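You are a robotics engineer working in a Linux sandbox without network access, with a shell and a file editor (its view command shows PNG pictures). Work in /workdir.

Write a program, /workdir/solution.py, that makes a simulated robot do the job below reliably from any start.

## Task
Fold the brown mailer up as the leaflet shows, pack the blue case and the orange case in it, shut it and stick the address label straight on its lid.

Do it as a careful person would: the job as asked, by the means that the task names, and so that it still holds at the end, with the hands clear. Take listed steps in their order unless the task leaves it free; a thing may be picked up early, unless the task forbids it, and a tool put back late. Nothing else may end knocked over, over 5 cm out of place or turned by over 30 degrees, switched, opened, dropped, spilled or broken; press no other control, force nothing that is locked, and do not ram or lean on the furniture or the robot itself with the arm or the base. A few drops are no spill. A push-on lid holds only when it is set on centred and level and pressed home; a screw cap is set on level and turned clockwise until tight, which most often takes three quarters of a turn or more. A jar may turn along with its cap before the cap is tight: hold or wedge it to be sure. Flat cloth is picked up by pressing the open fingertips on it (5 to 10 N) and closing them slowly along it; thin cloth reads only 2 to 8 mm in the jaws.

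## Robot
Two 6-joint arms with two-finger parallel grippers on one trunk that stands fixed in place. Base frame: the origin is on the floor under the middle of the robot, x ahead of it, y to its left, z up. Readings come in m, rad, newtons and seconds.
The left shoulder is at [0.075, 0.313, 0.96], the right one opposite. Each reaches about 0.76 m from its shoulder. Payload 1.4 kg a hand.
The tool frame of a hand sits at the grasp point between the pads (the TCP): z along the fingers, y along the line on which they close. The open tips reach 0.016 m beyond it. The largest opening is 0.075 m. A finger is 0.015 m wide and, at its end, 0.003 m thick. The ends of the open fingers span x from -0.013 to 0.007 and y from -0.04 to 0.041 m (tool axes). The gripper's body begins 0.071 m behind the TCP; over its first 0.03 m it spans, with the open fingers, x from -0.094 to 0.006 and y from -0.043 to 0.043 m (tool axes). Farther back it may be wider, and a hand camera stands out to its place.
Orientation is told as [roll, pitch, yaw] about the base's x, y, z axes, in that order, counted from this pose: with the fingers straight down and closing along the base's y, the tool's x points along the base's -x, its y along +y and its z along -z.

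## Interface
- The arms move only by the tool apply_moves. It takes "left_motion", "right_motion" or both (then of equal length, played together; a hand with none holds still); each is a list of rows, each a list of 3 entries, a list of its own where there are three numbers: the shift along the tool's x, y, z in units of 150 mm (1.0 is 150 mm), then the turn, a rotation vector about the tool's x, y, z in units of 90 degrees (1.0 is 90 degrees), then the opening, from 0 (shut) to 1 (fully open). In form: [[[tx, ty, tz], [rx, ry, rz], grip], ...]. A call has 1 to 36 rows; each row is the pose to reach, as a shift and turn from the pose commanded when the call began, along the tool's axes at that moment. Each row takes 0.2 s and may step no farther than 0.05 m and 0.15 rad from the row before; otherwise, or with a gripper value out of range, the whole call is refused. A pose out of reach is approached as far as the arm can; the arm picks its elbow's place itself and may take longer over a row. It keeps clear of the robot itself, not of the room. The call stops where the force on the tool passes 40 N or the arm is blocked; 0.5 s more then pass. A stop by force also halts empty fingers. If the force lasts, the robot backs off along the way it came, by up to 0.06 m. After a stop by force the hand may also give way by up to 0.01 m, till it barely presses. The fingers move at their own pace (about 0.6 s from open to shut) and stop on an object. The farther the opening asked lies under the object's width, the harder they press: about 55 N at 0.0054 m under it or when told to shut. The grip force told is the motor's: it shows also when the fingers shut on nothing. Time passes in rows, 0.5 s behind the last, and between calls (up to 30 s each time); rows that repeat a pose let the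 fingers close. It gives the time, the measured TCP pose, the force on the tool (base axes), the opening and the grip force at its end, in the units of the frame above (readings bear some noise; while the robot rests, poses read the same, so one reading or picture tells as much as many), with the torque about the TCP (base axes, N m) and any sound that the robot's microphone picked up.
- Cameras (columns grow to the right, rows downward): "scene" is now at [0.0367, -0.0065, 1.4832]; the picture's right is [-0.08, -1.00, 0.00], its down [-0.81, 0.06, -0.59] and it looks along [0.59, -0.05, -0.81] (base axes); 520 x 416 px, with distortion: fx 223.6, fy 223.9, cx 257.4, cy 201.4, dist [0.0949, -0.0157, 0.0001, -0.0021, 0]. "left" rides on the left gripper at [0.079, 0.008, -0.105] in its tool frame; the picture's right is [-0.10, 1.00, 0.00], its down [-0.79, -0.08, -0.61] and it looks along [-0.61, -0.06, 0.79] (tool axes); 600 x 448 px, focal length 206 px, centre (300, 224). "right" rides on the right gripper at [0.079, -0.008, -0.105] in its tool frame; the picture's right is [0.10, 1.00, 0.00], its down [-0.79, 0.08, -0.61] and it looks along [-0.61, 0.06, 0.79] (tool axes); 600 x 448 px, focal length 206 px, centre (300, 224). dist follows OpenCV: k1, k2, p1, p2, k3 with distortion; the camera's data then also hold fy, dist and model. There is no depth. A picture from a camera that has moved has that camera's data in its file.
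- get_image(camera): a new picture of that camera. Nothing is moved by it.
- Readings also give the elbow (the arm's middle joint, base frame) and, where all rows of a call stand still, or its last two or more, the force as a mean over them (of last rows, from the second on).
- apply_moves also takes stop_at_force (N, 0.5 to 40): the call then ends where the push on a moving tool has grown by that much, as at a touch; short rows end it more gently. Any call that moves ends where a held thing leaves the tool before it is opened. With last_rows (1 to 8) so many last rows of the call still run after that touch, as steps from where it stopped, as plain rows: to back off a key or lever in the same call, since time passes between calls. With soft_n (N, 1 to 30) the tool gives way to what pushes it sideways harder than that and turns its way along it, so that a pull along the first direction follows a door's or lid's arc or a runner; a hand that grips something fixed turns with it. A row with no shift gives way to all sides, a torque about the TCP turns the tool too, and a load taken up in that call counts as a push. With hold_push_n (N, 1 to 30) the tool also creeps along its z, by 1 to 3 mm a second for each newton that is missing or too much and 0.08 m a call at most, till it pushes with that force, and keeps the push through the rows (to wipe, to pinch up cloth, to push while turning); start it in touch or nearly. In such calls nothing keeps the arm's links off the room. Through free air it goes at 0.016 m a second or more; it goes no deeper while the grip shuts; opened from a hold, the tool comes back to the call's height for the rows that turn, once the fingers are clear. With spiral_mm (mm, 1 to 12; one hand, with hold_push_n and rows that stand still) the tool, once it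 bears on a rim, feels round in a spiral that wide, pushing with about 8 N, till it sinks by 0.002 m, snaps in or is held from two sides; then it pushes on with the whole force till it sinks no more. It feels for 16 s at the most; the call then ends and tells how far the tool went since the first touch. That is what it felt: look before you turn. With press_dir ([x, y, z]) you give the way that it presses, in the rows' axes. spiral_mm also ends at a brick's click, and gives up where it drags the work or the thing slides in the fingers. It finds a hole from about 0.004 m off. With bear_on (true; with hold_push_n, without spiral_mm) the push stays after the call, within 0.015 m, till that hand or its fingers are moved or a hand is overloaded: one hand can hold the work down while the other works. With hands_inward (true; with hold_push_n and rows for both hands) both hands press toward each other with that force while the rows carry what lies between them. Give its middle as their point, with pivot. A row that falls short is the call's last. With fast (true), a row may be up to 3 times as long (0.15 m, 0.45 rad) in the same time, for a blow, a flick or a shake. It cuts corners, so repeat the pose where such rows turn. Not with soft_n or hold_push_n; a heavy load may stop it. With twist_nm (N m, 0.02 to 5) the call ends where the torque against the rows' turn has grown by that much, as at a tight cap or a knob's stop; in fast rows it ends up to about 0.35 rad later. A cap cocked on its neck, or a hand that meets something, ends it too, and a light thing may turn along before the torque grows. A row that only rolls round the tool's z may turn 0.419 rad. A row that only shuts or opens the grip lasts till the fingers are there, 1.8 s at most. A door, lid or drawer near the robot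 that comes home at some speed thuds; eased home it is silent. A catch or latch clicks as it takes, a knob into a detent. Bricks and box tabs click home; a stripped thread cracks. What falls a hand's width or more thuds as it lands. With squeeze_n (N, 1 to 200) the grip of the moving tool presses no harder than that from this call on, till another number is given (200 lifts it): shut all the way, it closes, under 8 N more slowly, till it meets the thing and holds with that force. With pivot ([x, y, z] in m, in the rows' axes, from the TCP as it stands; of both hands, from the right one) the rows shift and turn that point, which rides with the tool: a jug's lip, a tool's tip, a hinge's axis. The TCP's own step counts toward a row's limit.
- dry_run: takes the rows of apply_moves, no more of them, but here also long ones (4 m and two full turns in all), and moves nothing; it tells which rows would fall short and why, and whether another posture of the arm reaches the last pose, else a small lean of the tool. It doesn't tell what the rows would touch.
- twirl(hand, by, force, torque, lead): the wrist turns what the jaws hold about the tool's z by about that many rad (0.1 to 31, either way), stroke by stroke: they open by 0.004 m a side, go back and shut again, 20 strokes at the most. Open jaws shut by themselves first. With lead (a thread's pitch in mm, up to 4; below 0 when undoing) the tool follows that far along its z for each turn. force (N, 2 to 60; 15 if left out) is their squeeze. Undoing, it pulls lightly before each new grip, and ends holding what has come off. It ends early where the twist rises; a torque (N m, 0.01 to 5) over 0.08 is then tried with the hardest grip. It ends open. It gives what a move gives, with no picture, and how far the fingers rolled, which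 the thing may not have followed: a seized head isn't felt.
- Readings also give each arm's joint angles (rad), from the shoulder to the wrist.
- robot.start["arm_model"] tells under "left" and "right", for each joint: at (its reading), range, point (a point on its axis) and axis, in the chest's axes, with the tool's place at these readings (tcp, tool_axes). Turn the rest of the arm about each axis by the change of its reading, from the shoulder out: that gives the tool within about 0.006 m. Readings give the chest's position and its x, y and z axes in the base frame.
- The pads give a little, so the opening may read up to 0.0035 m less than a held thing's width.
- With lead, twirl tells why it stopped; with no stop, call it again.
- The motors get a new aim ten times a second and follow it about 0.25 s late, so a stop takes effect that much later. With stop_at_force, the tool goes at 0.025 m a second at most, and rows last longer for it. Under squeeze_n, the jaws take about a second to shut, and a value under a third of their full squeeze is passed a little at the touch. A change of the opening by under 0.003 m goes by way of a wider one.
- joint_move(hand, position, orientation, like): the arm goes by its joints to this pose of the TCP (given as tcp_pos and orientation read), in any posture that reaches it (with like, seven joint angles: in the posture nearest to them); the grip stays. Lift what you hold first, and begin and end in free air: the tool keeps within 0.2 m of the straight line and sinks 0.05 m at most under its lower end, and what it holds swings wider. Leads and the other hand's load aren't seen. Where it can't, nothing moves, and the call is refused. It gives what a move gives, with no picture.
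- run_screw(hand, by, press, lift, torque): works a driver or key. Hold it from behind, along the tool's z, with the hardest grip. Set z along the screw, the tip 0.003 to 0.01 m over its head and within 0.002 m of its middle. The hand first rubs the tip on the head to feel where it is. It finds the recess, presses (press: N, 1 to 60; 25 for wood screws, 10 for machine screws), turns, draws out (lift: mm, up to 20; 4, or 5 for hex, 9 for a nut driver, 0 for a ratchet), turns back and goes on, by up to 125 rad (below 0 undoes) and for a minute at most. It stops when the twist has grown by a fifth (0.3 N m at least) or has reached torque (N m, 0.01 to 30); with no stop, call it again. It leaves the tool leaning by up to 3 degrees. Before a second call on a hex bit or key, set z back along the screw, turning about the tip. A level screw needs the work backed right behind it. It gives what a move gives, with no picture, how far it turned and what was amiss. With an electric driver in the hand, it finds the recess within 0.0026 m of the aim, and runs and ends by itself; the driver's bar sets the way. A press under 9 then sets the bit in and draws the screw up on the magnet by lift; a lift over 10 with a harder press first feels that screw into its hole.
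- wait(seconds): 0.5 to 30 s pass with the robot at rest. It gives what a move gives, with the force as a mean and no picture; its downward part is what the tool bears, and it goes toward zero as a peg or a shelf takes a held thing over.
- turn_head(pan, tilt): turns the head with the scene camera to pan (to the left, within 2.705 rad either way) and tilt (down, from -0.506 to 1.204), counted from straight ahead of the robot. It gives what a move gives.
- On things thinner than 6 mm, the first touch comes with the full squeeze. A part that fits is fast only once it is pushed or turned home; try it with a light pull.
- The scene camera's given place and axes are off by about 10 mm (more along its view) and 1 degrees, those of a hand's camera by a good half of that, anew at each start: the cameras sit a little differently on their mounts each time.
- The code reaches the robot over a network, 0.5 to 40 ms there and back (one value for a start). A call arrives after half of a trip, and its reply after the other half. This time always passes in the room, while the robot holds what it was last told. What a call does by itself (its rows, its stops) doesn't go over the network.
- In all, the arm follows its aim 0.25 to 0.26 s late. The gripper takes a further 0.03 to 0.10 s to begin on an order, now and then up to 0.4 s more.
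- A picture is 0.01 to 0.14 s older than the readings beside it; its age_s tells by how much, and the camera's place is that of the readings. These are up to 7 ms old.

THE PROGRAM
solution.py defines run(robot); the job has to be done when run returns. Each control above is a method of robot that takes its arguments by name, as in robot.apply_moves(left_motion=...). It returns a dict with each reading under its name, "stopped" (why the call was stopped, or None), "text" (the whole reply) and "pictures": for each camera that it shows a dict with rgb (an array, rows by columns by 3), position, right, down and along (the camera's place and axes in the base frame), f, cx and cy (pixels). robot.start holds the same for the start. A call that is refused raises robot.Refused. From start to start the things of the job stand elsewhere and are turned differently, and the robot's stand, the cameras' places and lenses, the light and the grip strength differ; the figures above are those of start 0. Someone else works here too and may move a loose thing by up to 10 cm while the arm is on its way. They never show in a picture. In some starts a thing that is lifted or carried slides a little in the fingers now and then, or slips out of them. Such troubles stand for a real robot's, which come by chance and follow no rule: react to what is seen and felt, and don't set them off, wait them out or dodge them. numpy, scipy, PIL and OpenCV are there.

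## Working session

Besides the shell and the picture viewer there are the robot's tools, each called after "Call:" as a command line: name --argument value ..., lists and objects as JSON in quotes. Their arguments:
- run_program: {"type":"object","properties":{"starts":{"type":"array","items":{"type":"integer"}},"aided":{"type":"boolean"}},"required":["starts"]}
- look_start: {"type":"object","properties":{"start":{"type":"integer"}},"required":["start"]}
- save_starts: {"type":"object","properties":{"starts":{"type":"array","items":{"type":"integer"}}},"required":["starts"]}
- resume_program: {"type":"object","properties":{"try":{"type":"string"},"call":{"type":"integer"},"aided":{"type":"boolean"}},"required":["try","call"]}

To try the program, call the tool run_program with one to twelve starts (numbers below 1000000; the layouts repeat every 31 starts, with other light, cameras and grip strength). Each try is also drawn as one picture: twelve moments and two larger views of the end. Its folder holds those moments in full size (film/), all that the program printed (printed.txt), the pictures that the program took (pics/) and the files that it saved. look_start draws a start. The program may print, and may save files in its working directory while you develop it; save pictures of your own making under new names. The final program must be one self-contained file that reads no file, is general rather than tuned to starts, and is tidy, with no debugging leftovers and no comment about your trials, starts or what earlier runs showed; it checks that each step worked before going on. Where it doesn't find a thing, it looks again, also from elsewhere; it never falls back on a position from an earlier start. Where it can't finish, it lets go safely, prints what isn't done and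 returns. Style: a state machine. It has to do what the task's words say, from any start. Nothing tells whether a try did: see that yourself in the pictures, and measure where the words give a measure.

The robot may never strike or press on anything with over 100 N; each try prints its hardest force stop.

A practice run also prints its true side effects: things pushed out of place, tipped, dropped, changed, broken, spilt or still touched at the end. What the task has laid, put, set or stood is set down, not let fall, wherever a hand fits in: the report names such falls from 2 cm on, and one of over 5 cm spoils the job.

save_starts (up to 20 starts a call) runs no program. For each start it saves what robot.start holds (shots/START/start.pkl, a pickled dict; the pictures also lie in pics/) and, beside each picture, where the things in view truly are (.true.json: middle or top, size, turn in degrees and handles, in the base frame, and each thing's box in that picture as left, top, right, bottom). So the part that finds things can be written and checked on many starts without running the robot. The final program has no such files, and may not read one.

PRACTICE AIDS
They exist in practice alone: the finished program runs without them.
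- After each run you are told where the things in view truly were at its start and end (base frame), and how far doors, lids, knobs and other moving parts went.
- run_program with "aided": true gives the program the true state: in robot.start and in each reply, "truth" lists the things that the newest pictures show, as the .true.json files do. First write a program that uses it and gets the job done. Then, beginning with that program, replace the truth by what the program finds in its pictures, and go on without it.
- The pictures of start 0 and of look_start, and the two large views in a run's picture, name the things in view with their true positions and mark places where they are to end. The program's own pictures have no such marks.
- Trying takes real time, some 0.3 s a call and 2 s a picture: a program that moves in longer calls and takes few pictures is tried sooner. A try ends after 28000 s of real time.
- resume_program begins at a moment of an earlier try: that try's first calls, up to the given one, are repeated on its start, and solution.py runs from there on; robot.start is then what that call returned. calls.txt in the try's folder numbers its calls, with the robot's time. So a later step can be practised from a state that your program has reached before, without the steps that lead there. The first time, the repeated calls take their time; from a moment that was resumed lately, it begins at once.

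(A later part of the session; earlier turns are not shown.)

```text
truly, at the start (base frame, m): brown mailer middle [0.347, 0.094, 0.741], turned -76.0 degrees; blue case middle [0.533, 0.29, 0.748], turned -140.0 degrees; brown mailer inside top [0.351, 0.095, 0.743], turned -76.0 degrees; orange case middle [0.498, 0.432, 0.748], turned 89.0 degrees; address label middle [0.5, -0.164, 0.815], turned -118.0 degrees; brown mailer right front ear middle [0.298, -0.022, 0.741], turned to -0.0 degrees (shut 90.0, open 0.0); brown mailer right outer wall middle [0.374, -0.013, 0.741], turned to -0.0 degrees (shut 90.0, open 0.0); brown mailer right wall top middle [0.381, -0.043, 0.741], turned to -0.0 degrees (shut 90.0, open 0.0); brown mailer right inner wall middle [0.389, -0.072, 0.741], turned to -0.0 degrees (shut 90.0, open 0.0); brown mailer front wall middle [0.273, 0.076, 0.741], turned to 0.0 degrees (shut 90.0, open 0.0); brown mailer right back ear middle [0.445, 0.014, 0.741], turned to 0.0 degrees (shut 90.0, open 0.0); brown mailer left inner wall middle [0.306, 0.261, 0.741], turned to -0.0 degrees (shut 90.0, open 0.0); brown mailer left wall top middle [0.313, 0.232, 0.741], turned to -0.0 degrees (shut 90.0, open 0.0); brown mailer left outer wall middle [0.32, 0.202, 0.741], turned to -0.0 degrees (shut 90.0, open 0.0); brown mailer back wall middle [0.422, 0.113, 0.741], turned to -0.0 degrees (shut 90.0, open 0.0); brown mailer left back ear middle [0.396, 0.211, 0.741], turned to 0.0 degrees (shut 90.0, open 0.0)
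truly, at the end (base frame, m): brown mailer middle [0.453, 0.054, 0.741], turned -81.0 degrees; address label middle [0.457, 0.037, 0.796], turned -81.0 degrees; yellow lead middle [0.313, 0.612, 0.743]; green knurled adaptor middle [0.46, -0.575, 0.767], turned -90.0 degrees; green lead middle [0.397, 0.612, 0.743]; brown mailer left wall top middle [0.44, 0.134, 0.797], turned to 82.7 degrees (shut 90.0, open 0.0); brown mailer left front ear middle [0.409, 0.128, 0.77], turned to 89.8 degrees (shut 90.0, open 0.0); brown mailer left outer wall middle [0.44, 0.137, 0.769], turned to 89.5 degrees (shut 90.0, open 0.0); brown mailer left inner wall middle [0.441, 0.13, 0.771], turned to 96.5 degrees (shut 90.0, open 0.0); yellow knurled adaptor middle [0.58, -0.575, 0.767], turned -90.0 degrees; fittings board middle [0.55, -0.605, 0.748], turned -90.0 degrees; label feeder middle [0.542, -0.186, 0.777], turned -118.0 degrees; yellow plug middle [0.336, 0.738, 0.747], turned 1.0 degrees; green plug middle [0.374, 0.738, 0.747], turned 178.0 degrees; green plug middle [0.42, 0.738, 0.747], turned 1.0 degrees; brown mailer lid middle [0.453, 0.054, 0.794], turned to 91.4 degrees (shut 90.0, open 0.0)
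truly, parts that move: brown mailer right front ear turns from 90 (shut) to 0 (open) degrees: -0 at the start, -0 to 158.5 on the way, 89.8 at the end; brown mailer right outer wall turns from 90 (shut) to 0 (open) degrees: -0 at the start, -1.6 to 91 on the way, 89.5 at the end; brown mailer right wall top turns from 90 (shut) to 0 (open) degrees: -0 at the start, -0.1 to 87 on the way, 81.1 at the end; brown mailer right inner wall turns from 90 (shut) to 0 (open) degrees: -0 at the start, -0 to 111 on the way, 98 at the end; brown mailer front wall turns from 90 (shut) to 0 (open) degrees: 0 at the start, -2.9 to 86.3 on the way, 81.7 at the end; brown mailer right back ear turns from 90 (shut) to 0 (open) degrees: 0 at the start, -4.5 to 154.7 on the way, 89.4 at the end; brown mailer left inner wall turns from 90 (shut) to 0 (open) degrees: -0 at the start, -2.6 to 109.3 on the way, 96.5 at the end; brown mailer left wall top turns from 90 (shut) to 0 (open) degrees: -0 at the start, -1.9 to 90.8 on the way, 82.7 at the end

start 87: the program ran to its end; ended at 861 s after 461 calls; force stops 0; side effects: none; picture: runs/125_start87/film.png
truly, at the start (base frame, m): brown mailer middle [0.373, 0.093, 0.741], turned -112.0 degrees; blue case middle [0.389, 0.398, 0.748], turned -147.0 degrees; brown mailer inside top [0.376, 0.092, 0.743], turned -112.0 degrees; orange case middle [0.494, 0.328, 0.748], turned 147.0 degrees; address label middle [0.347, -0.169, 0.815], turned -100.0 degrees; brown mailer right front ear middle [0.264, 0.028, 0.741], turned to -0.0 degrees (shut 90.0, open 0.0); brown mailer right wall top middle [0.319, -0.038, 0.741], turned to -0.0 degrees (shut 90.0, open 0.0); brown mailer right inner wall middle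 [0.308, -0.066, 0.741], turned to -0.0 degrees (shut 90.0, open 0.0); brown mailer right outer wall middle [0.331, -0.01, 0.741], turned to -0.0 degrees (shut 90.0, open 0.0); brown mailer right back ear middle [0.404, -0.029, 0.741], turned to 0.0 degrees (shut 90.0, open 0.0); brown mailer front wall middle [0.302, 0.122, 0.741], turned to 0.0 degrees (shut 90.0, open 0.0); brown mailer left front ear middle [0.341, 0.215, 0.741], turned to -0.0 degrees (shut 90.0, open 0.0); label feeder middle [0.394, -0.178, 0.777], turned -100.0 degrees; brown mailer left wall top middle [0.426, 0.224, 0.741], turned to -0.0 degrees (shut 90.0, open 0.0); brown mailer left inner wall middle [0.437, 0.252, 0.741], turned to -0.0 degrees (shut 90.0, open 0.0); brown mailer left outer wall middle [0.415, 0.196, 0.741], turned to -0.0 degrees (shut 90.0, open 0.0)
truly, at the end (base frame, m): brown mailer middle [0.445, 0.055, 0.741], turned -82.0 degrees; address label middle [0.448, 0.04, 0.796], turned -82.0 degrees; yellow lead middle [0.313, 0.612, 0.743]; green lead middle [0.397, 0.612, 0.743]; green knurled adaptor middle [0.46, -0.575, 0.767], turned -90.0 degrees; label feeder middle [0.394, -0.178, 0.777], turned -100.0 degrees; brown mailer left wall top middle [0.434, 0.135, 0.797], turned to 82.7 degrees (shut 90.0, open 0.0); brown mailer left front ear middle [0.402, 0.13, 0.77], turned to 89.8 degrees (shut 90.0, open 0.0); brown mailer left outer wall middle [0.433, 0.138, 0.769], turned to 89.5 degrees (shut 90.0, open 0.0); brown mailer left inner wall middle [0.434, 0.131, 0.771], turned to 96.5 degrees (shut 90.0, open 0.0); yellow knurled adaptor middle [0.58, -0.575, 0.767], turned -90.0 degrees; fittings board middle [0.55, -0.605, 0.748], turned -90.0 degrees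; green plug middle [0.374, 0.738, 0.747], turned 178.0 degrees; green plug middle [0.42, 0.738, 0.747], turned 1.0 degrees; brown mailer lid middle [0.445, 0.055, 0.794], turned to 91.4 degrees (shut 90.0, open 0.0); brown mailer front wall middle [0.392, 0.048, 0.768], turned to 81.6 degrees (shut 90.0, open 0.0)
truly, parts that move: brown mailer right front ear turns from 90 (shut) to 0 (open) degrees: -0 at the start, -0 to 156.2 on the way, 89.7 at the end; brown mailer right wall top turns from 90 (shut) to 0 (open) degrees: -0 at the start, -0 to 86.3 on the way, 78.5 at the end; brown mailer right inner wall turns from 90 (shut) to 0 (open) degrees: -0 at the start, -0 to 110.7 on the way, 100.6 at the end; brown mailer right outer wall turns from 90 (shut) to 0 (open) degrees: -0 at the start, -1.7 to 91.7 on the way, 89.6 at the end; brown mailer right back ear turns from 90 (shut) to 0 (open) degrees: 0 at the start, -4.7 to 152.6 on the way, 89.4 at the end; brown mailer front wall turns from 90 (shut) to 0 (open) degrees: 0 at the start, -2.9 to 87 on the way, 81.6 at the end; brown mailer left front ear turns from 90 (shut) to 0 (open) degrees: -0 at the start, -1.3 to 156.2 on the way, 89.8 at the end; brown mailer left wall top turns from 90 (shut) to 0 (open) degrees: -0 at the start, -1.8 to 91.6 on the way, 82.7 at the end

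start 88: the program ran to its end; ended at 833 s after 448 calls; force stops 0; side effects: none; picture: runs/125_start88/film.png
truly, at the start (base frame, m): brown mailer middle [0.34, 0.022, 0.741], turned -70.0 degrees; blue case middle [0.593, 0.284, 0.748], turned 173.0 degrees; brown mailer inside top [0.343, 0.023, 0.743], turned -70.0 degrees; orange case middle [0.457, 0.29, 0.748], turned 161.0 degrees; address label middle [0.514, -0.293, 0.815], turned -75.0 degrees; brown mailer right front ear middle [0.304, -0.099, 0.741], turned to -0.0 degrees (shut 90.0, open 0.0); brown mailer right outer wall middle [0.378, -0.083, 0.741], turned to -0.0 degrees (shut 90.0, open 0.0); brown mailer right wall top middle [0.388, -0.112, 0.741], turned to -0.0 degrees (shut 90.0, open 0.0); brown mailer front wall middle [0.268, -0.005, 0.741], turned to 0.0 degrees (shut 90.0, open 0.0); brown mailer right inner wall middle [0.399, -0.14, 0.741], turned to -0.0 degrees (shut 90.0, open 0.0); brown mailer right back ear middle [0.445, -0.048, 0.741], turned to 0.0 degrees (shut 90.0, open 0.0); brown mailer back wall middle [0.412, 0.048, 0.741], turned to -0.0 degrees (shut 90.0, open 0.0); yellow lead middle [0.313, 0.512, 0.743]; brown mailer left front ear middle [0.234, 0.091, 0.741], turned to -0.0 degrees (shut 90.0, open 0.0); brown mailer left outer wall middle [0.302, 0.126, 0.741], turned to -0.0 degrees (shut 90.0, open 0.0); brown mailer right lid wing middle [0.515, -0.012, 0.741], turned to 0.0 degrees (shut 90.0, open 0.0)
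truly, at the end (base frame, m): brown mailer middle [0.454, 0.061, 0.741], turned -81.0 degrees; address label middle [0.459, 0.043, 0.796], turned -82.0 degrees; yellow lead middle [0.313, 0.512, 0.743]; green lead middle [0.397, 0.512, 0.743]; yellow plug middle [0.29, 0.638, 0.747], turned 5.0 degrees; yellow plug middle [0.336, 0.638, 0.747], turned 1.0 degrees; green plug middle [0.374, 0.638, 0.747], turned 178.0 degrees; green plug middle [0.42, 0.638, 0.747], turned 1.0 degrees; label feeder middle [0.56, -0.28, 0.777], turned -75.0 degrees; brown mailer left wall top middle [0.442, 0.141, 0.797], turned to 83.6 degrees (shut 90.0, open 0.0); brown mailer left front ear middle [0.41, 0.136, 0.77], turned to 89.8 degrees (shut 90.0, open 0.0); green knurled adaptor middle [0.46, -0.675, 0.767], turned -90.0 degrees; brown mailer left outer wall middle [0.441, 0.144, 0.769], turned to 89.5 degrees (shut 90.0, open 0.0); brown mailer left inner wall middle [0.442, 0.137, 0.771], turned to 95.6 degrees (shut 90.0, open 0.0); brown mailer lid middle [0.454, 0.062, 0.794], turned to 91.4 degrees (shut 90.0, open 0.0); yellow knurled adaptor middle [0.58, -0.675, 0.767], turned -90.0 degrees
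truly, parts that move: brown mailer right front ear turns from 90 (shut) to 0 (open) degrees: -0 at the start, -0 to 157.5 on the way, 89.7 at the end; brown mailer right outer wall turns from 90 (shut) to 0 (open) degrees: -0 at the start, -1.6 to 91.3 on the way, 89.6 at the end; brown mailer right wall top turns from 90 (shut) to 0 (open) degrees: -0 at the start, -0 to 86.6 on the way, 80.3 at the end; brown mailer front wall turns from 90 (shut) to 0 (open) degrees: 0 at the start, -5.5 to 85.8 on the way, 81.7 at the end; brown mailer right inner wall turns from 90 (shut) to 0 (open) degrees: -0 at the start, -0 to 110.8 on the way, 98.9 at the end; brown mailer right back ear turns from 90 (shut) to 0 (open) degrees: 0 at the start, -5.3 to 155.6 on the way, 89.4 at the end; brown mailer back wall turns from 90 (shut) to 0 (open) degrees: -0 at the start, -0 to 140.3 on the way, 91.4 at the end; brown mailer left front ear turns from 90 (shut) to 0 (open) degrees: -0 at the start, -1.3 to 150.7 on the way, 89.8 at the end

start 89: the program ran to its end; ended at 864 s after 472 calls; force stops 0; side effects: none; picture: runs/125_start89/film.png
truly, at the start (base frame, m): brown mailer middle [0.511, 0.059, 0.741], turned 54.0 degrees; blue case middle [0.613, 0.385, 0.748], turned -84.0 degrees; brown mailer inside top [0.508, 0.061, 0.743], turned 54.0 degrees; orange case middle [0.416, 0.34, 0.748], turned -35.0 degrees; address label middle [0.546, -0.186, 0.815], turned -93.0 degrees; yellow lead middle [0.363, 0.612, 0.743]; brown mailer left lid wing middle [0.333, 0.073, 0.741], turned to 0.0 degrees (shut 90.0, open 0.0); brown mailer left back ear middle [0.391, 0.02, 0.741], turned to 0.0 degrees (shut 90.0, open 0.0); brown mailer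 left inner wall middle [0.411, -0.081, 0.741], turned to -0.0 degrees (shut 90.0, open 0.0); yellow plug middle [0.34, 0.738, 0.747], turned 5.0 degrees; brown mailer left wall top middle [0.428, -0.057, 0.741], turned to -0.0 degrees (shut 90.0, open 0.0); brown mailer left outer wall middle [0.446, -0.032, 0.741], turned to -0.0 degrees (shut 90.0, open 0.0); green lead middle [0.447, 0.612, 0.743]; yellow plug middle [0.386, 0.738, 0.747], turned 1.0 degrees; green plug middle [0.424, 0.738, 0.747], turned 177.0 degrees; brown mailer lid middle [0.387, 0.148, 0.741], turned to -0.0 degrees (shut 90.0, open 0.0)
truly, at the end (base frame, m): brown mailer middle [0.455, 0.081, 0.741], turned -80.0 degrees; address label middle [0.461, 0.061, 0.796], turned -80.0 degrees; yellow lead middle [0.363, 0.612, 0.743]; green lead middle [0.447, 0.612, 0.743]; green knurled adaptor middle [0.51, -0.575, 0.767], turned -90.0 degrees; brown mailer left wall top middle [0.441, 0.16, 0.797], turned to 82.9 degrees (shut 90.0, open 0.0); brown mailer left front ear middle [0.409, 0.154, 0.77], turned to 89.8 degrees (shut 90.0, open 0.0); brown mailer left outer wall middle [0.44, 0.163, 0.769], turned to 89.5 degrees (shut 90.0, open 0.0); brown mailer left inner wall middle [0.442, 0.156, 0.771], turned to 96.2 degrees (shut 90.0, open 0.0); yellow plug middle [0.34, 0.738, 0.747], turned 5.0 degrees; yellow plug middle [0.386, 0.738, 0.747], turned 1.0 degrees; green plug middle [0.424, 0.738, 0.747], turned 177.0 degrees; brown mailer lid middle [0.455, 0.081, 0.794], turned to 91.4 degrees (shut 90.0, open 0.0); brown mailer front wall middle [0.403, 0.071, 0.768], turned to 81.7 degrees (shut 90.0, open 0.0); brown mailer tuck flap middle [0.409, 0.072, 0.768], turned to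 87.9 degrees (shut 90.0, open 0.0); yellow knurled adaptor middle [0.63, -0.575, 0.767], turned -90.0 degrees
truly, parts that move: brown mailer left lid wing turns from 90 (shut) to 0 (open) degrees: 0 at the start, -0.1 to 171.4 on the way, 99.6 at the end; brown mailer left back ear turns from 90 (shut) to 0 (open) degrees: 0 at the start, -5.2 to 156.2 on the way, 89.4 at the end; brown mailer left inner wall turns from 90 (shut) to 0 (open) degrees: -0 at the start, -3.7 to 110 on the way, 96.2 at the end; brown mailer left wall top turns from 90 (shut) to 0 (open) degrees: -0 at the start, -2.8 to 90.7 on the way, 82.9 at the end; brown mailer left outer wall turns from 90 (shut) to 0 (open) degrees: -0 at the start, -0 to 90.5 on the way, 89.5 at the end; brown mailer lid turns from 90 (shut) to 0 (open) degrees: -0 at the start, -1.7 to 91.4 on the way, 91.4 at the end; brown mailer tuck flap turns from 90 (shut) to 0 (open) degrees: -0 at the start, -0 to 114.6 on the way, 87.9 at the end; brown mailer right lid wing turns from 90 (shut) to 0 (open) degrees: 0 at the start, 0 to 172 on the way, 100.6 at the end

start 90: the program ran to its end; ended at 917 s after 483 calls; force stops 0; side effects: none; picture: runs/125_start90/film.png
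truly, at the start (base frame, m): brown mailer middle [0.41, 0.01, 0.741], turned -9.0 degrees; blue case middle [0.451, 0.341, 0.748], turned 56.0 degrees; brown mailer inside top [0.411, 0.014, 0.743], turned -9.0 degrees; orange case middle [0.282, 0.292, 0.748], turned -108.0 degrees; address label middle [0.358, -0.259, 0.815], turned -66.0 degrees; brown mailer left front ear middle [0.298, -0.049, 0.741], turned to -0.0 degrees (shut 90.0, open 0.0); brown mailer left wall top middle [0.27, 0.032, 0.741], turned to -0.0 degrees (shut 90.0, open 0.0); brown mailer left outer wall middle [0.3, 0.027, 0.741], turned to -0.0 degrees (shut 90.0, open 0.0); brown mailer left inner wall middle [0.24, 0.037, 0.741], turned to -0.0 degrees (shut 90.0, open 0.0); brown mailer left lid wing middle [0.343, 0.175, 0.741], turned to 0.0 degrees (shut 90.0, open 0.0); brown mailer front wall middle [0.398, -0.065, 0.741], turned to 0.0 degrees (shut 90.0, open 0.0); brown mailer tuck flap middle [0.444, 0.232, 0.741], turned to -0.0 degrees (shut 90.0, open 0.0); brown mailer left back ear middle [0.321, 0.1, 0.741], turned to 0.0 degrees (shut 90.0, open 0.0); label feeder middle [0.402, -0.239, 0.777], turned -66.0 degrees; brown mailer lid middle [0.433, 0.161, 0.741], turned to -0.0 degrees (shut 90.0, open 0.0); brown mailer back wall middle [0.422, 0.087, 0.741], turned to -0.0 degrees (shut 90.0, open 0.0)
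truly, at the end (base frame, m): brown mailer middle [0.455, 0.024, 0.741], turned -67.0 degrees; address label middle [0.463, 0.008, 0.796], turned -68.0 degrees; yellow lead middle [0.263, 0.562, 0.743]; green lead middle [0.347, 0.562, 0.743]; label feeder middle [0.402, -0.24, 0.777], turned -66.0 degrees; green knurled adaptor middle [0.41, -0.625, 0.767], turned -90.0 degrees; yellow plug middle [0.286, 0.688, 0.747], turned 1.0 degrees; green plug middle [0.324, 0.688, 0.747], turned 178.0 degrees; yellow plug middle [0.24, 0.688, 0.747], turned 5.0 degrees; green plug middle [0.37, 0.688, 0.747], turned 1.0 degrees; yellow knurled adaptor middle [0.53, -0.625, 0.767], turned -90.0 degrees; fittings board middle [0.5, -0.655, 0.748], turned -90.0 degrees; brown mailer left wall top middle [0.423, 0.098, 0.797], turned to 86.2 degrees (shut 90.0, open 0.0); brown mailer left outer wall middle [0.422, 0.101, 0.769], turned to 89.5 degrees (shut 90.0, open 0.0); brown mailer left front ear middle [0.394, 0.085, 0.77], turned to 89.8 degrees (shut 90.0, open 0.0); brown mailer left inner wall middle [0.425, 0.094, 0.77], turned to 93.1 degrees (shut 90.0, open 0.0)
truly, parts that move: brown mailer left front ear turns from 90 (shut) to 0 (open) degrees: -0 at the start, -1.1 to 156.5 on the way, 89.8 at the end; brown mailer left wall top turns from 90 (shut) to 0 (open) degrees: -0 at the start, -1.4 to 93.5 on the way, 86.2 at the end; brown mailer left outer wall turns from 90 (shut) to 0 (open) degrees: -0 at the start, -0 to 90.5 on the way, 89.5 at the end; brown mailer left inner wall turns from 90 (shut) to 0 (open) degrees: -0 at the start, -1.5 to 108.4 on the way, 93.1 at the end; brown mailer left lid wing turns from 90 (shut) to 0 (open) degrees: 0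 at the start, -0.1 to 169.3 on the way, 100.7 at the end; brown mailer front wall turns from 90 (shut) to 0 (open) degrees: 0 at the start, -3.2 to 86.6 on the way, 82.2 at the end; brown mailer tuck flap turns from 90 (shut) to 0 (open) degrees: -0 at the start, -0 to 115.6 on the way, 87.9 at the end; brown mailer left back ear turns from 90 (shut) to 0 (open) degrees: 0 at the start, -5.2 to 154 on the way, 89.4 at the end

start 91: the program ran to its end; ended at 871 s after 483 calls; force stops 1, the hardest at 40 N; side effects: none; picture: runs/125_start91/film.png
truly, at the start (base frame, m): brown mailer middle [0.488, 0.121, 0.741], turned 65.0 degrees; blue case middle [0.614, 0.378, 0.748], turned 27.0 degrees; brown mailer inside top [0.484, 0.123, 0.743], turned 65.0 degrees; orange case middle [0.405, 0.376, 0.748], turned 143.0 degrees; address label middle [0.503, -0.231, 0.815], turned -59.0 degrees; brown mailer left lid wing middle [0.31, 0.101, 0.741], turned to 0.0 degrees (shut 90.0, open 0.0); brown mailer left back ear middle [0.377, 0.061, 0.741], turned to 0.0 degrees (shut 90.0, open 0.0); brown mailer left inner wall middle [0.416, -0.035, 0.741], turned to -0.0 degrees (shut 90.0, open 0.0); brown mailer left wall top middle [0.428, -0.008, 0.741], turned to -0.0 degrees (shut 90.0, open 0.0); brown mailer tuck flap middle [0.284, 0.215, 0.741], turned to -0.0 degrees (shut 90.0, open 0.0); brown mailer left outer wall middle [0.441, 0.02, 0.741], turned to -0.0 degrees (shut 90.0, open 0.0); brown mailer lid middle [0.349, 0.185, 0.741], turned to -0.0 degrees (shut 90.0, open 0.0); brown mailer right lid wing middle [0.387, 0.268, 0.741], turned to 0.0 degrees (shut 90.0, open 0.0); brown mailer back wall middle [0.417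, 0.153, 0.741], turned to -0.0 degrees (shut 90.0, open 0.0); brown mailer right back ear middle [0.461, 0.245, 0.741], turned to 0.0 degrees (shut 90.0, open 0.0); brown mailer left front ear middle [0.514, -0.002, 0.741], turned to -0.0 degrees (shut 90.0, open 0.0)
truly, at the end (base frame, m): brown mailer middle [0.453, 0.058, 0.741], turned -82.0 degrees; address label middle [0.462, 0.037, 0.796], turned -82.0 degrees; yellow lead middle [0.363, 0.562, 0.743]; green lead middle [0.447, 0.562, 0.743]; yellow plug middle [0.34, 0.688, 0.747], turned 5.0 degrees; yellow plug middle [0.386, 0.688, 0.747], turned 1.0 degrees; brown mailer left wall top middle [0.442, 0.137, 0.797], turned to 78.6 degrees (shut 90.0, open 0.0); green knurled adaptor middle [0.51, -0.625, 0.767], turned -90.0 degrees; brown mailer left front ear middle [0.41, 0.133, 0.77], turned to 89.8 degrees (shut 90.0, open 0.0); green plug middle [0.424, 0.688, 0.747], turned 178.0 degrees; brown mailer left outer wall middle [0.441, 0.141, 0.769], turned to 89.6 degrees (shut 90.0, open 0.0); brown mailer left inner wall middle [0.442, 0.134, 0.771], turned to 100.5 degrees (shut 90.0, open 0.0); label feeder middle [0.545, -0.207, 0.777], turned -59.0 degrees; green plug middle [0.47, 0.688, 0.747], turned 1.0 degrees; brown mailer lid middle [0.453, 0.058, 0.794], turned to 91.4 degrees (shut 90.0, open 0.0)
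truly, parts that move: brown mailer left lid wing turns from 90 (shut) to 0 (open) degrees: 0 at the start, 0 to 172 on the way, 100.2 at the end; brown mailer left back ear turns from 90 (shut) to 0 (open) degrees: 0 at the start, -5.2 to 161.1 on the way, 89.4 at the end; brown mailer left inner wall turns from 90 (shut) to 0 (open) degrees: -0 at the start, -4.5 to 112 on the way, 100.5 at the end; brown mailer left wall top turns from 90 (shut) to 0 (open) degrees: -0 at the start, -3.9 to 92.2 on the way, 78.6 at the end; brown mailer tuck flap turns from 90 (shut) to 0 (open) degrees: -0 at the start, -0 to 114.3 on the way, 87.9 at the end; brown mailer left outer wall turns from 90 (shut) to 0 (open) degrees: -0 at the start, -0 to 90.5 on the way, 89.6 at the end; brown mailer lid turns from 90 (shut) to 0 (open) degrees: -0 at the start, -2.6 to 91.4 on the way, 91.4 at the end; brown mailer right lid wing turns from 90 (shut) to 0 (open) degrees: 0 at the start, 0 to 172 on the way, 100.3 at the end

start 92: the program ran to its end; ended at 894 s after 484 calls; force stops 1, the hardest at 40 N; side effects: none; picture: runs/125_start92/film.png
truly, at the start (base frame, m): brown mailer middle [0.503, -0.011, 0.741], turned 149.0 degrees; blue case middle [0.395, 0.281, 0.748], turned -58.0 degrees; brown mailer inside top [0.501, -0.014, 0.743], turned 149.0 degrees; orange case middle [0.607, 0.144, 0.748], turned 39.0 degrees; address label middle [0.556, -0.344, 0.815], turned -59.0 degrees; brown mailer right lid wing middle [0.346, -0.095, 0.741], turned to 0.0 degrees (shut 90.0, open 0.0); brown mailer right inner wall middle [0.355, 0.077, 0.741], turned to -0.0 degrees (shut 90.0, open 0.0); brown mailer tuck flap middle [0.389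, -0.203, 0.741], turned to -0.0 degrees (shut 90.0, open 0.0); brown mailer lid middle [0.425, -0.142, 0.741], turned to -0.0 degrees (shut 90.0, open 0.0); brown mailer right wall top middle [0.381, 0.062, 0.741], turned to -0.0 degrees (shut 90.0, open 0.0); brown mailer right back ear middle [0.377, -0.024, 0.741], turned to 0.0 degrees (shut 90.0, open 0.0); brown mailer right outer wall middle [0.407, 0.046, 0.741], turned to -0.0 degrees (shut 90.0, open 0.0); brown mailer right front ear middle [0.454, 0.106, 0.741], turned to -0.0 degrees (shut 90.0, open 0.0); brown mailer back wall middle [0.463, -0.077, 0.741], turned to -0.0 degrees (shut 90.0, open 0.0); brown mailer left lid wing middle [0.504, -0.189, 0.741], turned to 0.0 degrees (shut 90.0, open 0.0); brown mailer left back ear middle [0.552, -0.127, 0.741], turned to 0.0 degrees (shut 90.0, open 0.0)
truly, at the end (base frame, m): address label middle [0.455, 0.099, 0.796], turned -66.0 degrees; yellow lead middle [0.363, 0.462, 0.743]; green lead middle [0.447, 0.462, 0.743]; yellow plug middle [0.34, 0.588, 0.747], turned 5.0 degrees; yellow plug middle [0.386, 0.588, 0.747], turned 1.0 degrees; green plug middle [0.424, 0.588, 0.747], turned 177.0 degrees; brown mailer left wall top middle [0.413, 0.189, 0.797], turned to 82.1 degrees (shut 90.0, open 0.0); green plug middle [0.47, 0.588, 0.747], turned 1.0 degrees; brown mailer left outer wall middle [0.412, 0.192, 0.769], turned to 89.5 degrees (shut 90.0, open 0.0); brown mailer left front ear middle [0.384, 0.176, 0.77], turned to 89.8 degrees (shut 90.0, open 0.0); brown mailer left inner wall middle [0.415, 0.185, 0.771], turned to 97.1 degrees (shut 90.0, open 0.0); label feeder middle [0.598, -0.319, 0.777], turned -59.0 degrees; brown mailer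 lid middle [0.445, 0.115, 0.794], turned to 91.4 degrees (shut 90.0, open 0.0); brown mailer tuck flap middle [0.402, 0.097, 0.768], turned to 87.9 degrees (shut 90.0, open 0.0); brown mailer front wall middle [0.396, 0.094, 0.768], turned to 81.5 degrees (shut 90.0, open 0.0); brown mailer back wall middle [0.49, 0.134, 0.769], turned to 91.4 degrees (shut 90.0, open 0.0)
truly, parts that move: brown mailer right lid wing turns from 90 (shut) to 0 (open) degrees: 0 at the start, -0.1 to 172 on the way, 100.3 at the end; brown mailer right inner wall turns from 90 (shut) to 0 (open) degrees: -0 at the start, -0 to 105.1 on the way, 99.6 at the end; brown mailer tuck flap turns from 90 (shut) to 0 (open) degrees: -0 at the start, -0 to 115.4 on the way, 87.9 at the end; brown mailer lid turns from 90 (shut) to 0 (open) degrees: -0 at the start, -1.9 to 91.4 on the way, 91.4 at the end; brown mailer right wall top turns from 90 (shut) to 0 (open) degrees: -0 at the start, -0.1 to 87.1 on the way, 79.5 at the end; brown mailer right back ear turns from 90 (shut) to 0 (open) degrees: 0 at the start, -5.6 to 155.3 on the way, 89.4 at the end; brown mailer right outer wall turns from 90 (shut) to 0 (open) degrees: -0 at the start, -2 to 91.4 on the way, 89.6 at the end; brown mailer right front ear turns from 90 (shut) to 0 (open) degrees: -0 at the start, -0 to 158.7 on the way, 89.8 at the end

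start 93: the program ran to its end; ended at 860 s after 477 calls; force stops 1, the hardest at 40 N; side effects: none; picture: runs/125_start93/film.png
truly, at the start (base frame, m): brown mailer middle [0.465, 0.047, 0.741], turned -126.0 degrees; blue case middle [0.493, 0.319, 0.748], turned 154.0 degrees; brown mailer inside top [0.468, 0.044, 0.743], turned -126.0 degrees; orange case middle [0.668, 0.281, 0.748], turned -102.0 degrees; address label middle [0.542, -0.262, 0.815], turned -116.0 degrees; brown mailer right inner wall middle [0.364, -0.093, 0.741], turned to -0.0 degrees (shut 90.0, open 0.0); brown mailer right front ear middle [0.344, 0.009, 0.741], turned to -0.0 degrees (shut 90.0, open 0.0); brown mailer right wall top middle [0.382, -0.068, 0.741], turned to -0.0 degrees (shut 90.0, open 0.0); brown mailer right outer wall middle [0.4, -0.043, 0.741], turned to -0.0 degrees (shut 90.0, open 0.0); brown mailer right back ear middle [0.467, -0.08, 0.741], turned to 0.0 degrees (shut 90.0, open 0.0); brown mailer front wall middle [0.403, 0.092, 0.741], turned to 0.0 degrees (shut 90.0, open 0.0); yellow lead middle [0.413, 0.512, 0.743]; yellow plug middle [0.39, 0.638, 0.747], turned 5.0 degrees; yellow plug middle [0.436, 0.638, 0.747], turned 1.0 degrees; brown mailer back wall middle [0.527, 0.001, 0.741], turned to -0.0 degrees (shut 90.0, open 0.0); brown mailer right lid wing middle [0.535, -0.117, 0.741], turned to 0.0 degrees (shut 90.0, open 0.0)
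truly, at the end (base frame, m): brown mailer middle [0.48, 0.07, 0.741], turned -79.0 degrees; address label middle [0.481, 0.058, 0.796], turned -84.0 degrees; yellow lead middle [0.413, 0.512, 0.743]; green lead middle [0.497, 0.512, 0.743]; yellow plug middle [0.39, 0.638, 0.747], turned 5.0 degrees; yellow plug middle [0.436, 0.638, 0.747], turned 1.0 degrees; green plug middle [0.474, 0.638, 0.747], turned 177.0 degrees; brown mailer left wall top middle [0.465, 0.149, 0.797], turned to 82.3 degrees (shut 90.0, open 0.0); brown mailer left front ear middle [0.434, 0.143, 0.77], turned to 89.8 degrees (shut 90.0, open 0.0); label feeder middle [0.585, -0.282, 0.777], turned -116.0 degrees; brown mailer left outer wall middle [0.464, 0.153, 0.769], turned to 89.5 degrees (shut 90.0, open 0.0); brown mailer left inner wall middle [0.466, 0.146, 0.771], turned to 96.9 degrees (shut 90.0, open 0.0); green knurled adaptor middle [0.56, -0.675, 0.767], turned -90.0 degrees; brown mailer lid middle [0.48, 0.07, 0.794], turned to 91.4 degrees (shut 90.0, open 0.0); brown mailer front wall middle [0.427, 0.061, 0.768], turned to 81.7 degrees (shut 90.0, open 0.0); brown mailer tuck flap middle [0.434, 0.062, 0.768], turned to 87.9 degrees (shut 90.0, open 0.0)
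truly, parts that move: brown mailer right inner wall turns from 90 (shut) to 0 (open) degrees: -0 at the start, -0 to 107.9 on the way, 97.7 at the end; brown mailer right front ear turns from 90 (shut) to 0 (open) degrees: -0 at the start, -0 to 152.5 on the way, 89.8 at the end; brown mailer right wall top turns from 90 (shut) to 0 (open) degrees: -0 at the start, -0.1 to 85.7 on the way, 81.5 at the end; brown mailer right outer wall turns from 90 (shut) to 0 (open) degrees: -0 at the start, -1.7 to 91.2 on the way, 89.5 at the end; brown mailer right back ear turns from 90 (shut) to 0 (open) degrees: 0 at the start, -5 to 162.6 on the way, 89.4 at the end; brown mailer front wall turns from 90 (shut) to 0 (open) degrees: 0 at the start, -3.6 to 86.5 on the way, 81.7 at the end; brown mailer back wall turns from 90 (shut) to 0 (open) degrees: -0 at the start, -0 to 140 on the way, 91.4 at the end; brown mailer right lid wing turns from 90 (shut) to 0 (open) degrees: 0 at the start, -1.2 to 172 on the way, 101.1 at the end

start 94: the program ran to its end; ended at 822 s after 436 calls; force stops 0; side effects: none; picture: runs/125_start94/film.png
truly, at the start (base frame, m): brown mailer middle [0.378, 0.051, 0.741], turned -121.0 degrees; blue case middle [0.606, 0.287, 0.748], turned -146.0 degrees; brown mailer inside top [0.381, 0.049, 0.743], turned -121.0 degrees; orange case middle [0.436, 0.377, 0.748], turned -43.0 degrees; address label middle [0.479, -0.222, 0.815], turned -105.0 degrees; brown mailer left front ear middle [0.367, 0.177, 0.741], turned to -0.0 degrees (shut 90.0, open 0.0); brown mailer right inner wall middle [0.288, -0.096, 0.741], turned to -0.0 degrees (shut 90.0, open 0.0); brown mailer right wall top middle [0.304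, -0.07, 0.741], turned to -0.0 degrees (shut 90.0, open 0.0); brown mailer right outer wall middle [0.32, -0.044, 0.741], turned to -0.0 degrees (shut 90.0, open 0.0); brown mailer right front ear middle [0.261, 0.004, 0.741], turned to -0.0 degrees (shut 90.0, open 0.0); brown mailer left inner wall middle [0.468, 0.197, 0.741], turned to -0.0 degrees (shut 90.0, open 0.0); brown mailer left wall top middle [0.452, 0.172, 0.741], turned to -0.0 degrees (shut 90.0, open 0.0); brown mailer right back ear middle [0.39, -0.075, 0.741], turned to 0.0 degrees (shut 90.0, open 0.0); brown mailer left outer wall middle [0.436, 0.146, 0.741], turned to -0.0 degrees (shut 90.0, open 0.0); brown mailer front wall middle [0.313, 0.091, 0.741], turned to 0.0 degrees (shut 90.0, open 0.0); brown mailer right lid wing middle [0.46, -0.107, 0.741], turned to 0.0 degrees (shut 90.0, open 0.0)
truly, at the end (base frame, m): brown mailer middle [0.455, 0.055, 0.741], turned -84.0 degrees; address label middle [0.46, 0.036, 0.796], turned -84.0 degrees; yellow lead middle [0.313, 0.562, 0.743]; green lead middle [0.397, 0.562, 0.743]; green knurled adaptor middle [0.46, -0.625, 0.767], turned -90.0 degrees; yellow plug middle [0.29, 0.688, 0.747], turned 5.0 degrees; yellow plug middle [0.336, 0.688, 0.747], turned 1.0 degrees; label feeder middle [0.526, -0.234, 0.777], turned -105.0 degrees; brown mailer left wall top middle [0.446, 0.135, 0.797], turned to 79.1 degrees (shut 90.0, open 0.0); green plug middle [0.374, 0.688, 0.747], turned 178.0 degrees; brown mailer left front ear middle [0.414, 0.131, 0.771], turned to 89.8 degrees (shut 90.0, open 0.0); green plug middle [0.42, 0.688, 0.747], turned 1.0 degrees; brown mailer left outer wall middle [0.446, 0.138, 0.769], turned to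 89.6 degrees (shut 90.0, open 0.0); brown mailer left inner wall middle [0.447, 0.131, 0.771], turned to 100.0 degrees (shut 90.0, open 0.0); fittings board middle [0.55, -0.655, 0.748], turned -90.0 degrees; brown mailer lid middle [0.456, 0.055, 0.794], turned to 91.4 degrees (shut 90.0, open 0.0)
truly, parts that move: brown mailer left front ear turns from 90 (shut) to 0 (open) degrees: -0 at the start, -0.9 to 151.2 on the way, 89.8 at the end; brown mailer right inner wall turns from 90 (shut) to 0 (open) degrees: -0 at the start, -0 to 108.1 on the way, 99.8 at the end; brown mailer right wall top turns from 90 (shut) to 0 (open) degrees: -0 at the start, -0 to 85.9 on the way, 79.3 at the end; brown mailer right outer wall turns from 90 (shut) to 0 (open) degrees: -0 at the start, -1.7 to 92 on the way, 89.6 at the end; brown mailer right front ear turns from 90 (shut) to 0 (open) degrees: -0 at the start, -1.5 to 158.6 on the way, 89.8 at the end; brown mailer left inner wall turns from 90 (shut) to 0 (open) degrees: -0 at the start, -2.8 to 109.9 on the way, 100 at the end; brown mailer left wall top turns from 90 (shut) to 0 (open) degrees: -0 at the start, -2.1 to 90.8 on the way, 79.1 at the end; brown mailer right back ear turns from 90 (shut) to 0 (open) degrees: 0 at the start, -4.6 to 156.9 on the way, 89.4 at the end
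```

```bash
cd /workdir; ./trb 125 2>&1 | cut -c1-220 | head -80
```

```text
== 74:  820 DONE back 91 flap 88 front 82 lbe 89 lfe 90 li 97 lo 90 lt 83 lw 100 lid 91 rbe 89 rfe 90 ri 99 ro 90 rt 80 rw 100  label [17.5  2.9 55. ] turn 0.000 tilt 3 [0.794, 0.798]
== 84:  887 DONE back 91 flap 88 front 81 lbe 89 lfe 90 li 99 lo 90 lt 80 lw 100 lid 91 rbe 89 rfe 90 ri 100 ro 90 rt 79 rw 101  label [19.2 -0.  55. ] turn 0.000 tilt 3 [0.794, 0.798]
== 85:  855 DONE back 91 flap 88 front 82 lbe 89 lfe 90 li 97 lo 90 lt 82 lw 100 lid 91 rbe 89 rfe 90 ri 99 ro 90 rt 80 rw 98  label [21.7 -3.8 55. ] turn -1.000 tilt 3 [0.794, 0.798]
== 86:  804 DONE back 91 flap 88 front 82 lbe 89 lfe 90 li 96 lo 90 lt 83 lw 100 lid 91 rbe 89 rfe 90 ri 98 ro 90 rt 81 rw 101  label [17.4  1.3 55. ] turn 0.000 tilt 3 [0.794, 0.798]
== 87:  860 DONE back 91 flap 88 front 82 lbe 89 lfe 90 li 96 lo 90 lt 83 lw 100 lid 91 rbe 89 rfe 90 ri 101 ro 90 rt 78 rw 101  label [15.3  0.9 55. ] turn 0.000 tilt 3 [0.794, 0.798]
 564 Movedthe left hand missed the orange case [pack, pack_case, take_case
== 88:  833 DONE back 91 flap 88 front 82 lbe 89 lfe 90 li 96 lo 90 lt 84 lw 100 lid 91 rbe 89 rfe 90 ri 99 ro 90 rt 80 rw 100  label [18.6  2.1 55. ] turn -1.000 tilt 3 [0.794, 0.798]
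== 89:  864 DONE back 91 flap 88 front 82 lbe 89 lfe 90 li 96 lo 90 lt 83 lw 100 lid 91 rbe 89 rfe 90 ri 99 ro 90 rt 80 rw 101  label [21.2 -1.1 55. ] turn -1.000 tilt 3 [0.794, 0.798]
== 90:  917 DONE back 91 flap 88 front 82 lbe 89 lfe 90 li 93 lo 90 lt 86 lw 101 lid 91 rbe 89 rfe 90 ri 96 ro 90 rt 83 rw 100  label [17.9  1.1 55. ] turn -1.000 tilt 3 [0.794, 0.798]
 166 Movedthe blue case has been moved [clear_cases, move_case, take_case, check_case
== 91:  871 DONE back 91 flap 88 front 81 lbe 89 lfe 90 li 100 lo 90 lt 79 lw 100 lid 91 rbe 89 rfe 90 ri 100 ro 90 rt 79 rw 100  label [22.  6. 55.] turn 0.000 tilt 3 [0.794, 0.798]
== 92:  894 DONE back 91 flap 88 front 82 lbe 89 lfe 90 li 97 lo 90 lt 82 lw 100 lid 91 rbe 89 rfe 90 ri 100 ro 90 rt 80 rw 100  label [18.6  3.  55. ] turn 1.000 tilt 3 [0.794, 0.798]
 793 "the mailer doesnt look as it should" [stick_label, sight_label, measure
== 93:  860 DONE back 91 flap 88 front 82 lbe 89 lfe 90 li 97 lo 90 lt 82 lw 98 lid 91 rbe 89 rfe 90 ri 98 ro 90 rt 82 rw 101  label [12.  -1.3 55. ] turn -5.000 tilt 3 [0.794, 0.798]
 576 the right wing is stuck [fold_wings, overbend
== 94:  822 DONE back 91 flap 88 front 81 lbe 89 lfe 90 li 100 lo 90 lt 79 lw 100 lid 91 rbe 89 rfe 90 ri 100 ro 90 rt 79 rw 100  label [19.4  3.  55. ] turn 0.000 tilt 3 [0.794, 0.798]
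```

```bash
cd /workdir; awk '/STATE take_label/{f=1} f' runs/125_start93/log.txt | cut -c1-240 | head -80
```

```text
 761 STATE take_label #434 at <x 482 y 76 yaw -79 plate 0 front 82 z 0 roll 0 pitch 0 back 91 lid 90 flap 90> back 91 flap 88 front 82 lbe 89 lfe 90 li 97 lo 90 lt 82 lw 98 lid 91 rbe 89 rfe 90 ri 98 ro 90 rt 82 rw 101 cpu 55
 761 label filled 0.23 0.86 <x 540 y -256 z 75 yaw -115> n57/0.98 sd 0.8 0.6 1.5
 761 label hold (0, 1) 25 room 20
 767 label <x 540 y -256 z 75 yaw -115> <x 543 y -257 z 75 yaw -115> n55/0.95 sd 1.4 1.0 1.8
 767 belief-truth  brow -1 5 0.2 addr -2 6 0.7
 769   .take_label r(323 -5 92) lag(-7 12 8) g45.3  | m 5 0 -0 -0d
 770   .take_label r(319 -7 94) lag(-7 13 8) g21.9  | m 5 0 -0 -0d
 772   .take_label r(320 -13 87) lag(-5 10 6) g0.6  | m 5 0 -0 -0d
 776   .take_label r(327 -0 159) lag(-6 13 9) g0.6  | m 5 0 -0 -0d
 776 STATE stick_label #441 at <x 482 y 76 yaw -79 plate 0 front 82 z 0 roll 0 pitch 0 back 91 lid 90 flap 90> back 91 flap 88 front 82 lbe 89 lfe 90 li 97 lo 90 lt 82 lw 98 lid 91 rbe 89 rfe 90 ri 98 ro 90 rt 82 rw 101 cpu 55
 776   fit n359/0.83 m 5 1 -0 -0d
 779 peer room 30
 784   fit n142/0.98 m 4 3 -0 0d
 784 held label <x 489 y 61 z 98 yaw -79 pitch -30> <x 494 y 50 z 98 yaw -74 pitch -29> n34/0.97 sd 1.5 1.4 2.6 2.5 3.4 {'name': 'address label', 'centre': [0.496, 0.052, 0.848], 'size': [0.05, 0.07, 0.0], 'yaw': -79.0, 'tilt': 34, 'foot_to
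 786   .stick_labe r(-3 -9 95) lag(-5 11 8) g0.6  | m 4 3 -0 0d
 789   .stick_labe r(-1 -16 64) lag(-4 9 2) g0.6  | m 4 3 -0 0d
 797   .stick_labe l(14 22 59) lag(-2 -1 1) g0.0  | m 4 3 -0 0d
 798   .stick_labe r(-1 -14 73) lag(-4 10 6) g12.3  | m 4 3 -0 0d
 801   .stick_labe r(-5 -46 88) lag(-4 11 8) g12.3  | m 4 3 -0 0d
 810   .stick_labe l(16 -6 59) lag(-0 22 1) g0.0  | m 5 -0 -0 0d
 810   .ease l(18 -25 62) lag(2 3 4) g0.0  | m 5 -0 -0 0d
 811   .lift_off l(17 -28 108) lag(1 -0 0) g0.0  | m 5 -0 -0 0d
 815 STATE smooth_label #456 at <x 480 y 75 yaw -79 plate 0 front 82 z 0 roll 0 pitch 0 back 91 lid 90 flap 90> back 91 flap 88 front 82 lbe 89 lfe 90 li 97 lo 90 lt 82 lw 98 lid 91 rbe 89 rfe 90 ri 98 ro 90 rt 82 rw 101 cpu 57
 815   fit n360/0.94 m 5 1 -0 0d
 815 peer room 30
 823   fit n134/0.99 m 5 5 -0 0d
 823 stuck label 0.86 <x 476 y 63 z 58 yaw -86> n58/1.00 sd 0.6 0.6 1.4 [11.7 -0.5 58. ] -6.361
 823 true label [12.  -1.3 55. ] turn -5.000 tilt 3 [0.794, 0.799]
 828   .smooth_lab l(9 -3 57) lag(-3 -2 -1) g0.0  | m 5 5 -0 0d
 829   .smooth_lab l(11 -1 70) lag(-1 -1 -2) g0.0  | m 5 5 -0 0d
 831   .smooth_lab l(-2 24 58) lag(-2 -1 0) g0.0  | m 5 5 -0 0d
 833   .smooth_lab l(-2 24 71) lag(-1 -1 -1) g0.0  | m 5 5 -0 0d
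 835   .smooth_lab l(28 20 58) lag(-1 -1 0) g0.0  | m 5 5 -0 0d
 836   .smooth_lab l(30 19 69) lag(1 -2 -3) g0.0  | m 5 5 -0 0d
 840   .smooth_lab l(22 -28 56) lag(-2 -2 -2) g0.0  | m 5 5 -0 0d
 841   .smooth_lab l(24 -28 72) lag(0 -2 -0) g0.0  | m 5 5 -0 0d
 843   .smooth_lab l(-8 -23 57) lag(-2 -1 -1) g0.0  | m 5 5 -0 0d
 845   .smooth_lab l(-6 -23 72) lag(0 -1 -0) g0.0  | m 5 5 -0 0d
 845   .ease l(-6 -23 71) lag(-0 -0 -1) g0.0  | m 5 5 -0 0d
 846   .lift_off l(-6 -22 103) lag(-0 0 1) g0.0  | m 5 5 -0 0d
 850 true label [12.  -1.3 55. ] turn -5.000 tilt 3 [0.794, 0.798]
 850 STATE check_lid #473 at <x 474 y 74 yaw -79 plate 0 front 82 z 0 roll 0 pitch 0 back 91 lid 90 flap 90> back 91 flap 88 front 82 lbe 89 lfe 90 li 97 lo 90 lt 82 lw 98 lid 91 rbe 89 rfe 90 ri 98 ro 90 rt 82 rw 101 cpu 57
 850   fit n360/0.91 m 5 1 -0 0d back 91(91)
 850 peer room 30
 855   fit n248/0.99 m 1 4 1 1d z -1() back 91(91) lid 89(91) flap 90(88)
 855 gaping 0.9 slit 0.0
 860 DONE back 91 flap 88 front 82 lbe 89 lfe 90 li 97 lo 90 lt 82 lw 98 lid 91 rbe 89 rfe 90 ri 98 ro 90 rt 82 rw 101
```

```bash
cd /workdir; grep -n "def \|^class " src/j_job.py | sed -n 1,200p; wc -l src/*
```

```text
17:class Job(Skills):
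20:    def __init__(self, robot):
27:    def work(self, state="look_round"):
41:    def give_up(self, trouble):
50:    def look_round(self):
70:    def clear_cases(self):
85:    def slide_blank(self):
93:    def review_blank(self):
100:    def touch_end(self, m, tilt, grip):
102:        def way(r, **more):
112:    def scoop_side(self, m):
134:    def pinch_side(self):
153:    def take_front(self):
170:    def measure_grasp(self, free):
177:    def hold_front(self, *steps, **options):
182:    def raise_floor(self):
206:    def crease_back(self):
221:    def stand_front(self):
231:    def review_front(self):
251:    def fold_ears(self):
265:    def lift_side(self):
272:        def tipped(share):
296:    def stand_side(self, **options):
300:    def meet_side(self):
313:    def nudge_back(self):
326:    def roll_side(self):
343:    def seat_side(self):
373:    def swap_hands(self):
386:    def review_side(self):
415:    def place_box(self):
427:    def pack(self):
450:    def hold_flap(self, hand, x):
452:        def opened(m):
468:    def measure_lid(self):
474:    def fold_wings(self):
496:    def bend_flap(self):
512:    def fork_flap(self):
515:        def standing(m):
541:    def tuck_lid(self):
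561:    def meet_lid(self):
565:    def press_lid(self):
581:    def check_lid(self):
601:    def open_lid(self):
620:        def way(lid):
633:    def astray(self):
637:    def fetch_box(self):
643:    def review_box(self):
654:    def take_label(self):
659:        def way(y, z, grip):
681:    def sight_label(self):
699:    def stick_label(self):
704:        def way(y, z, rise=25, grip=0.0, down=0):
707:        def wipe(y, z, down=0):
722:    def smooth_label(self):
746:    def review_label(self):
   119 src/a_geom.py
   196 src/b_rig.py
   183 src/c_model.py
   121 src/d_plan.py
   307 src/e_see.py
   263 src/f_cell.py
   165 src/g_poses.py
   245 src/h_layout.py
   362 src/i_skills.py
   755 src/j_job.py
  2716 total
```

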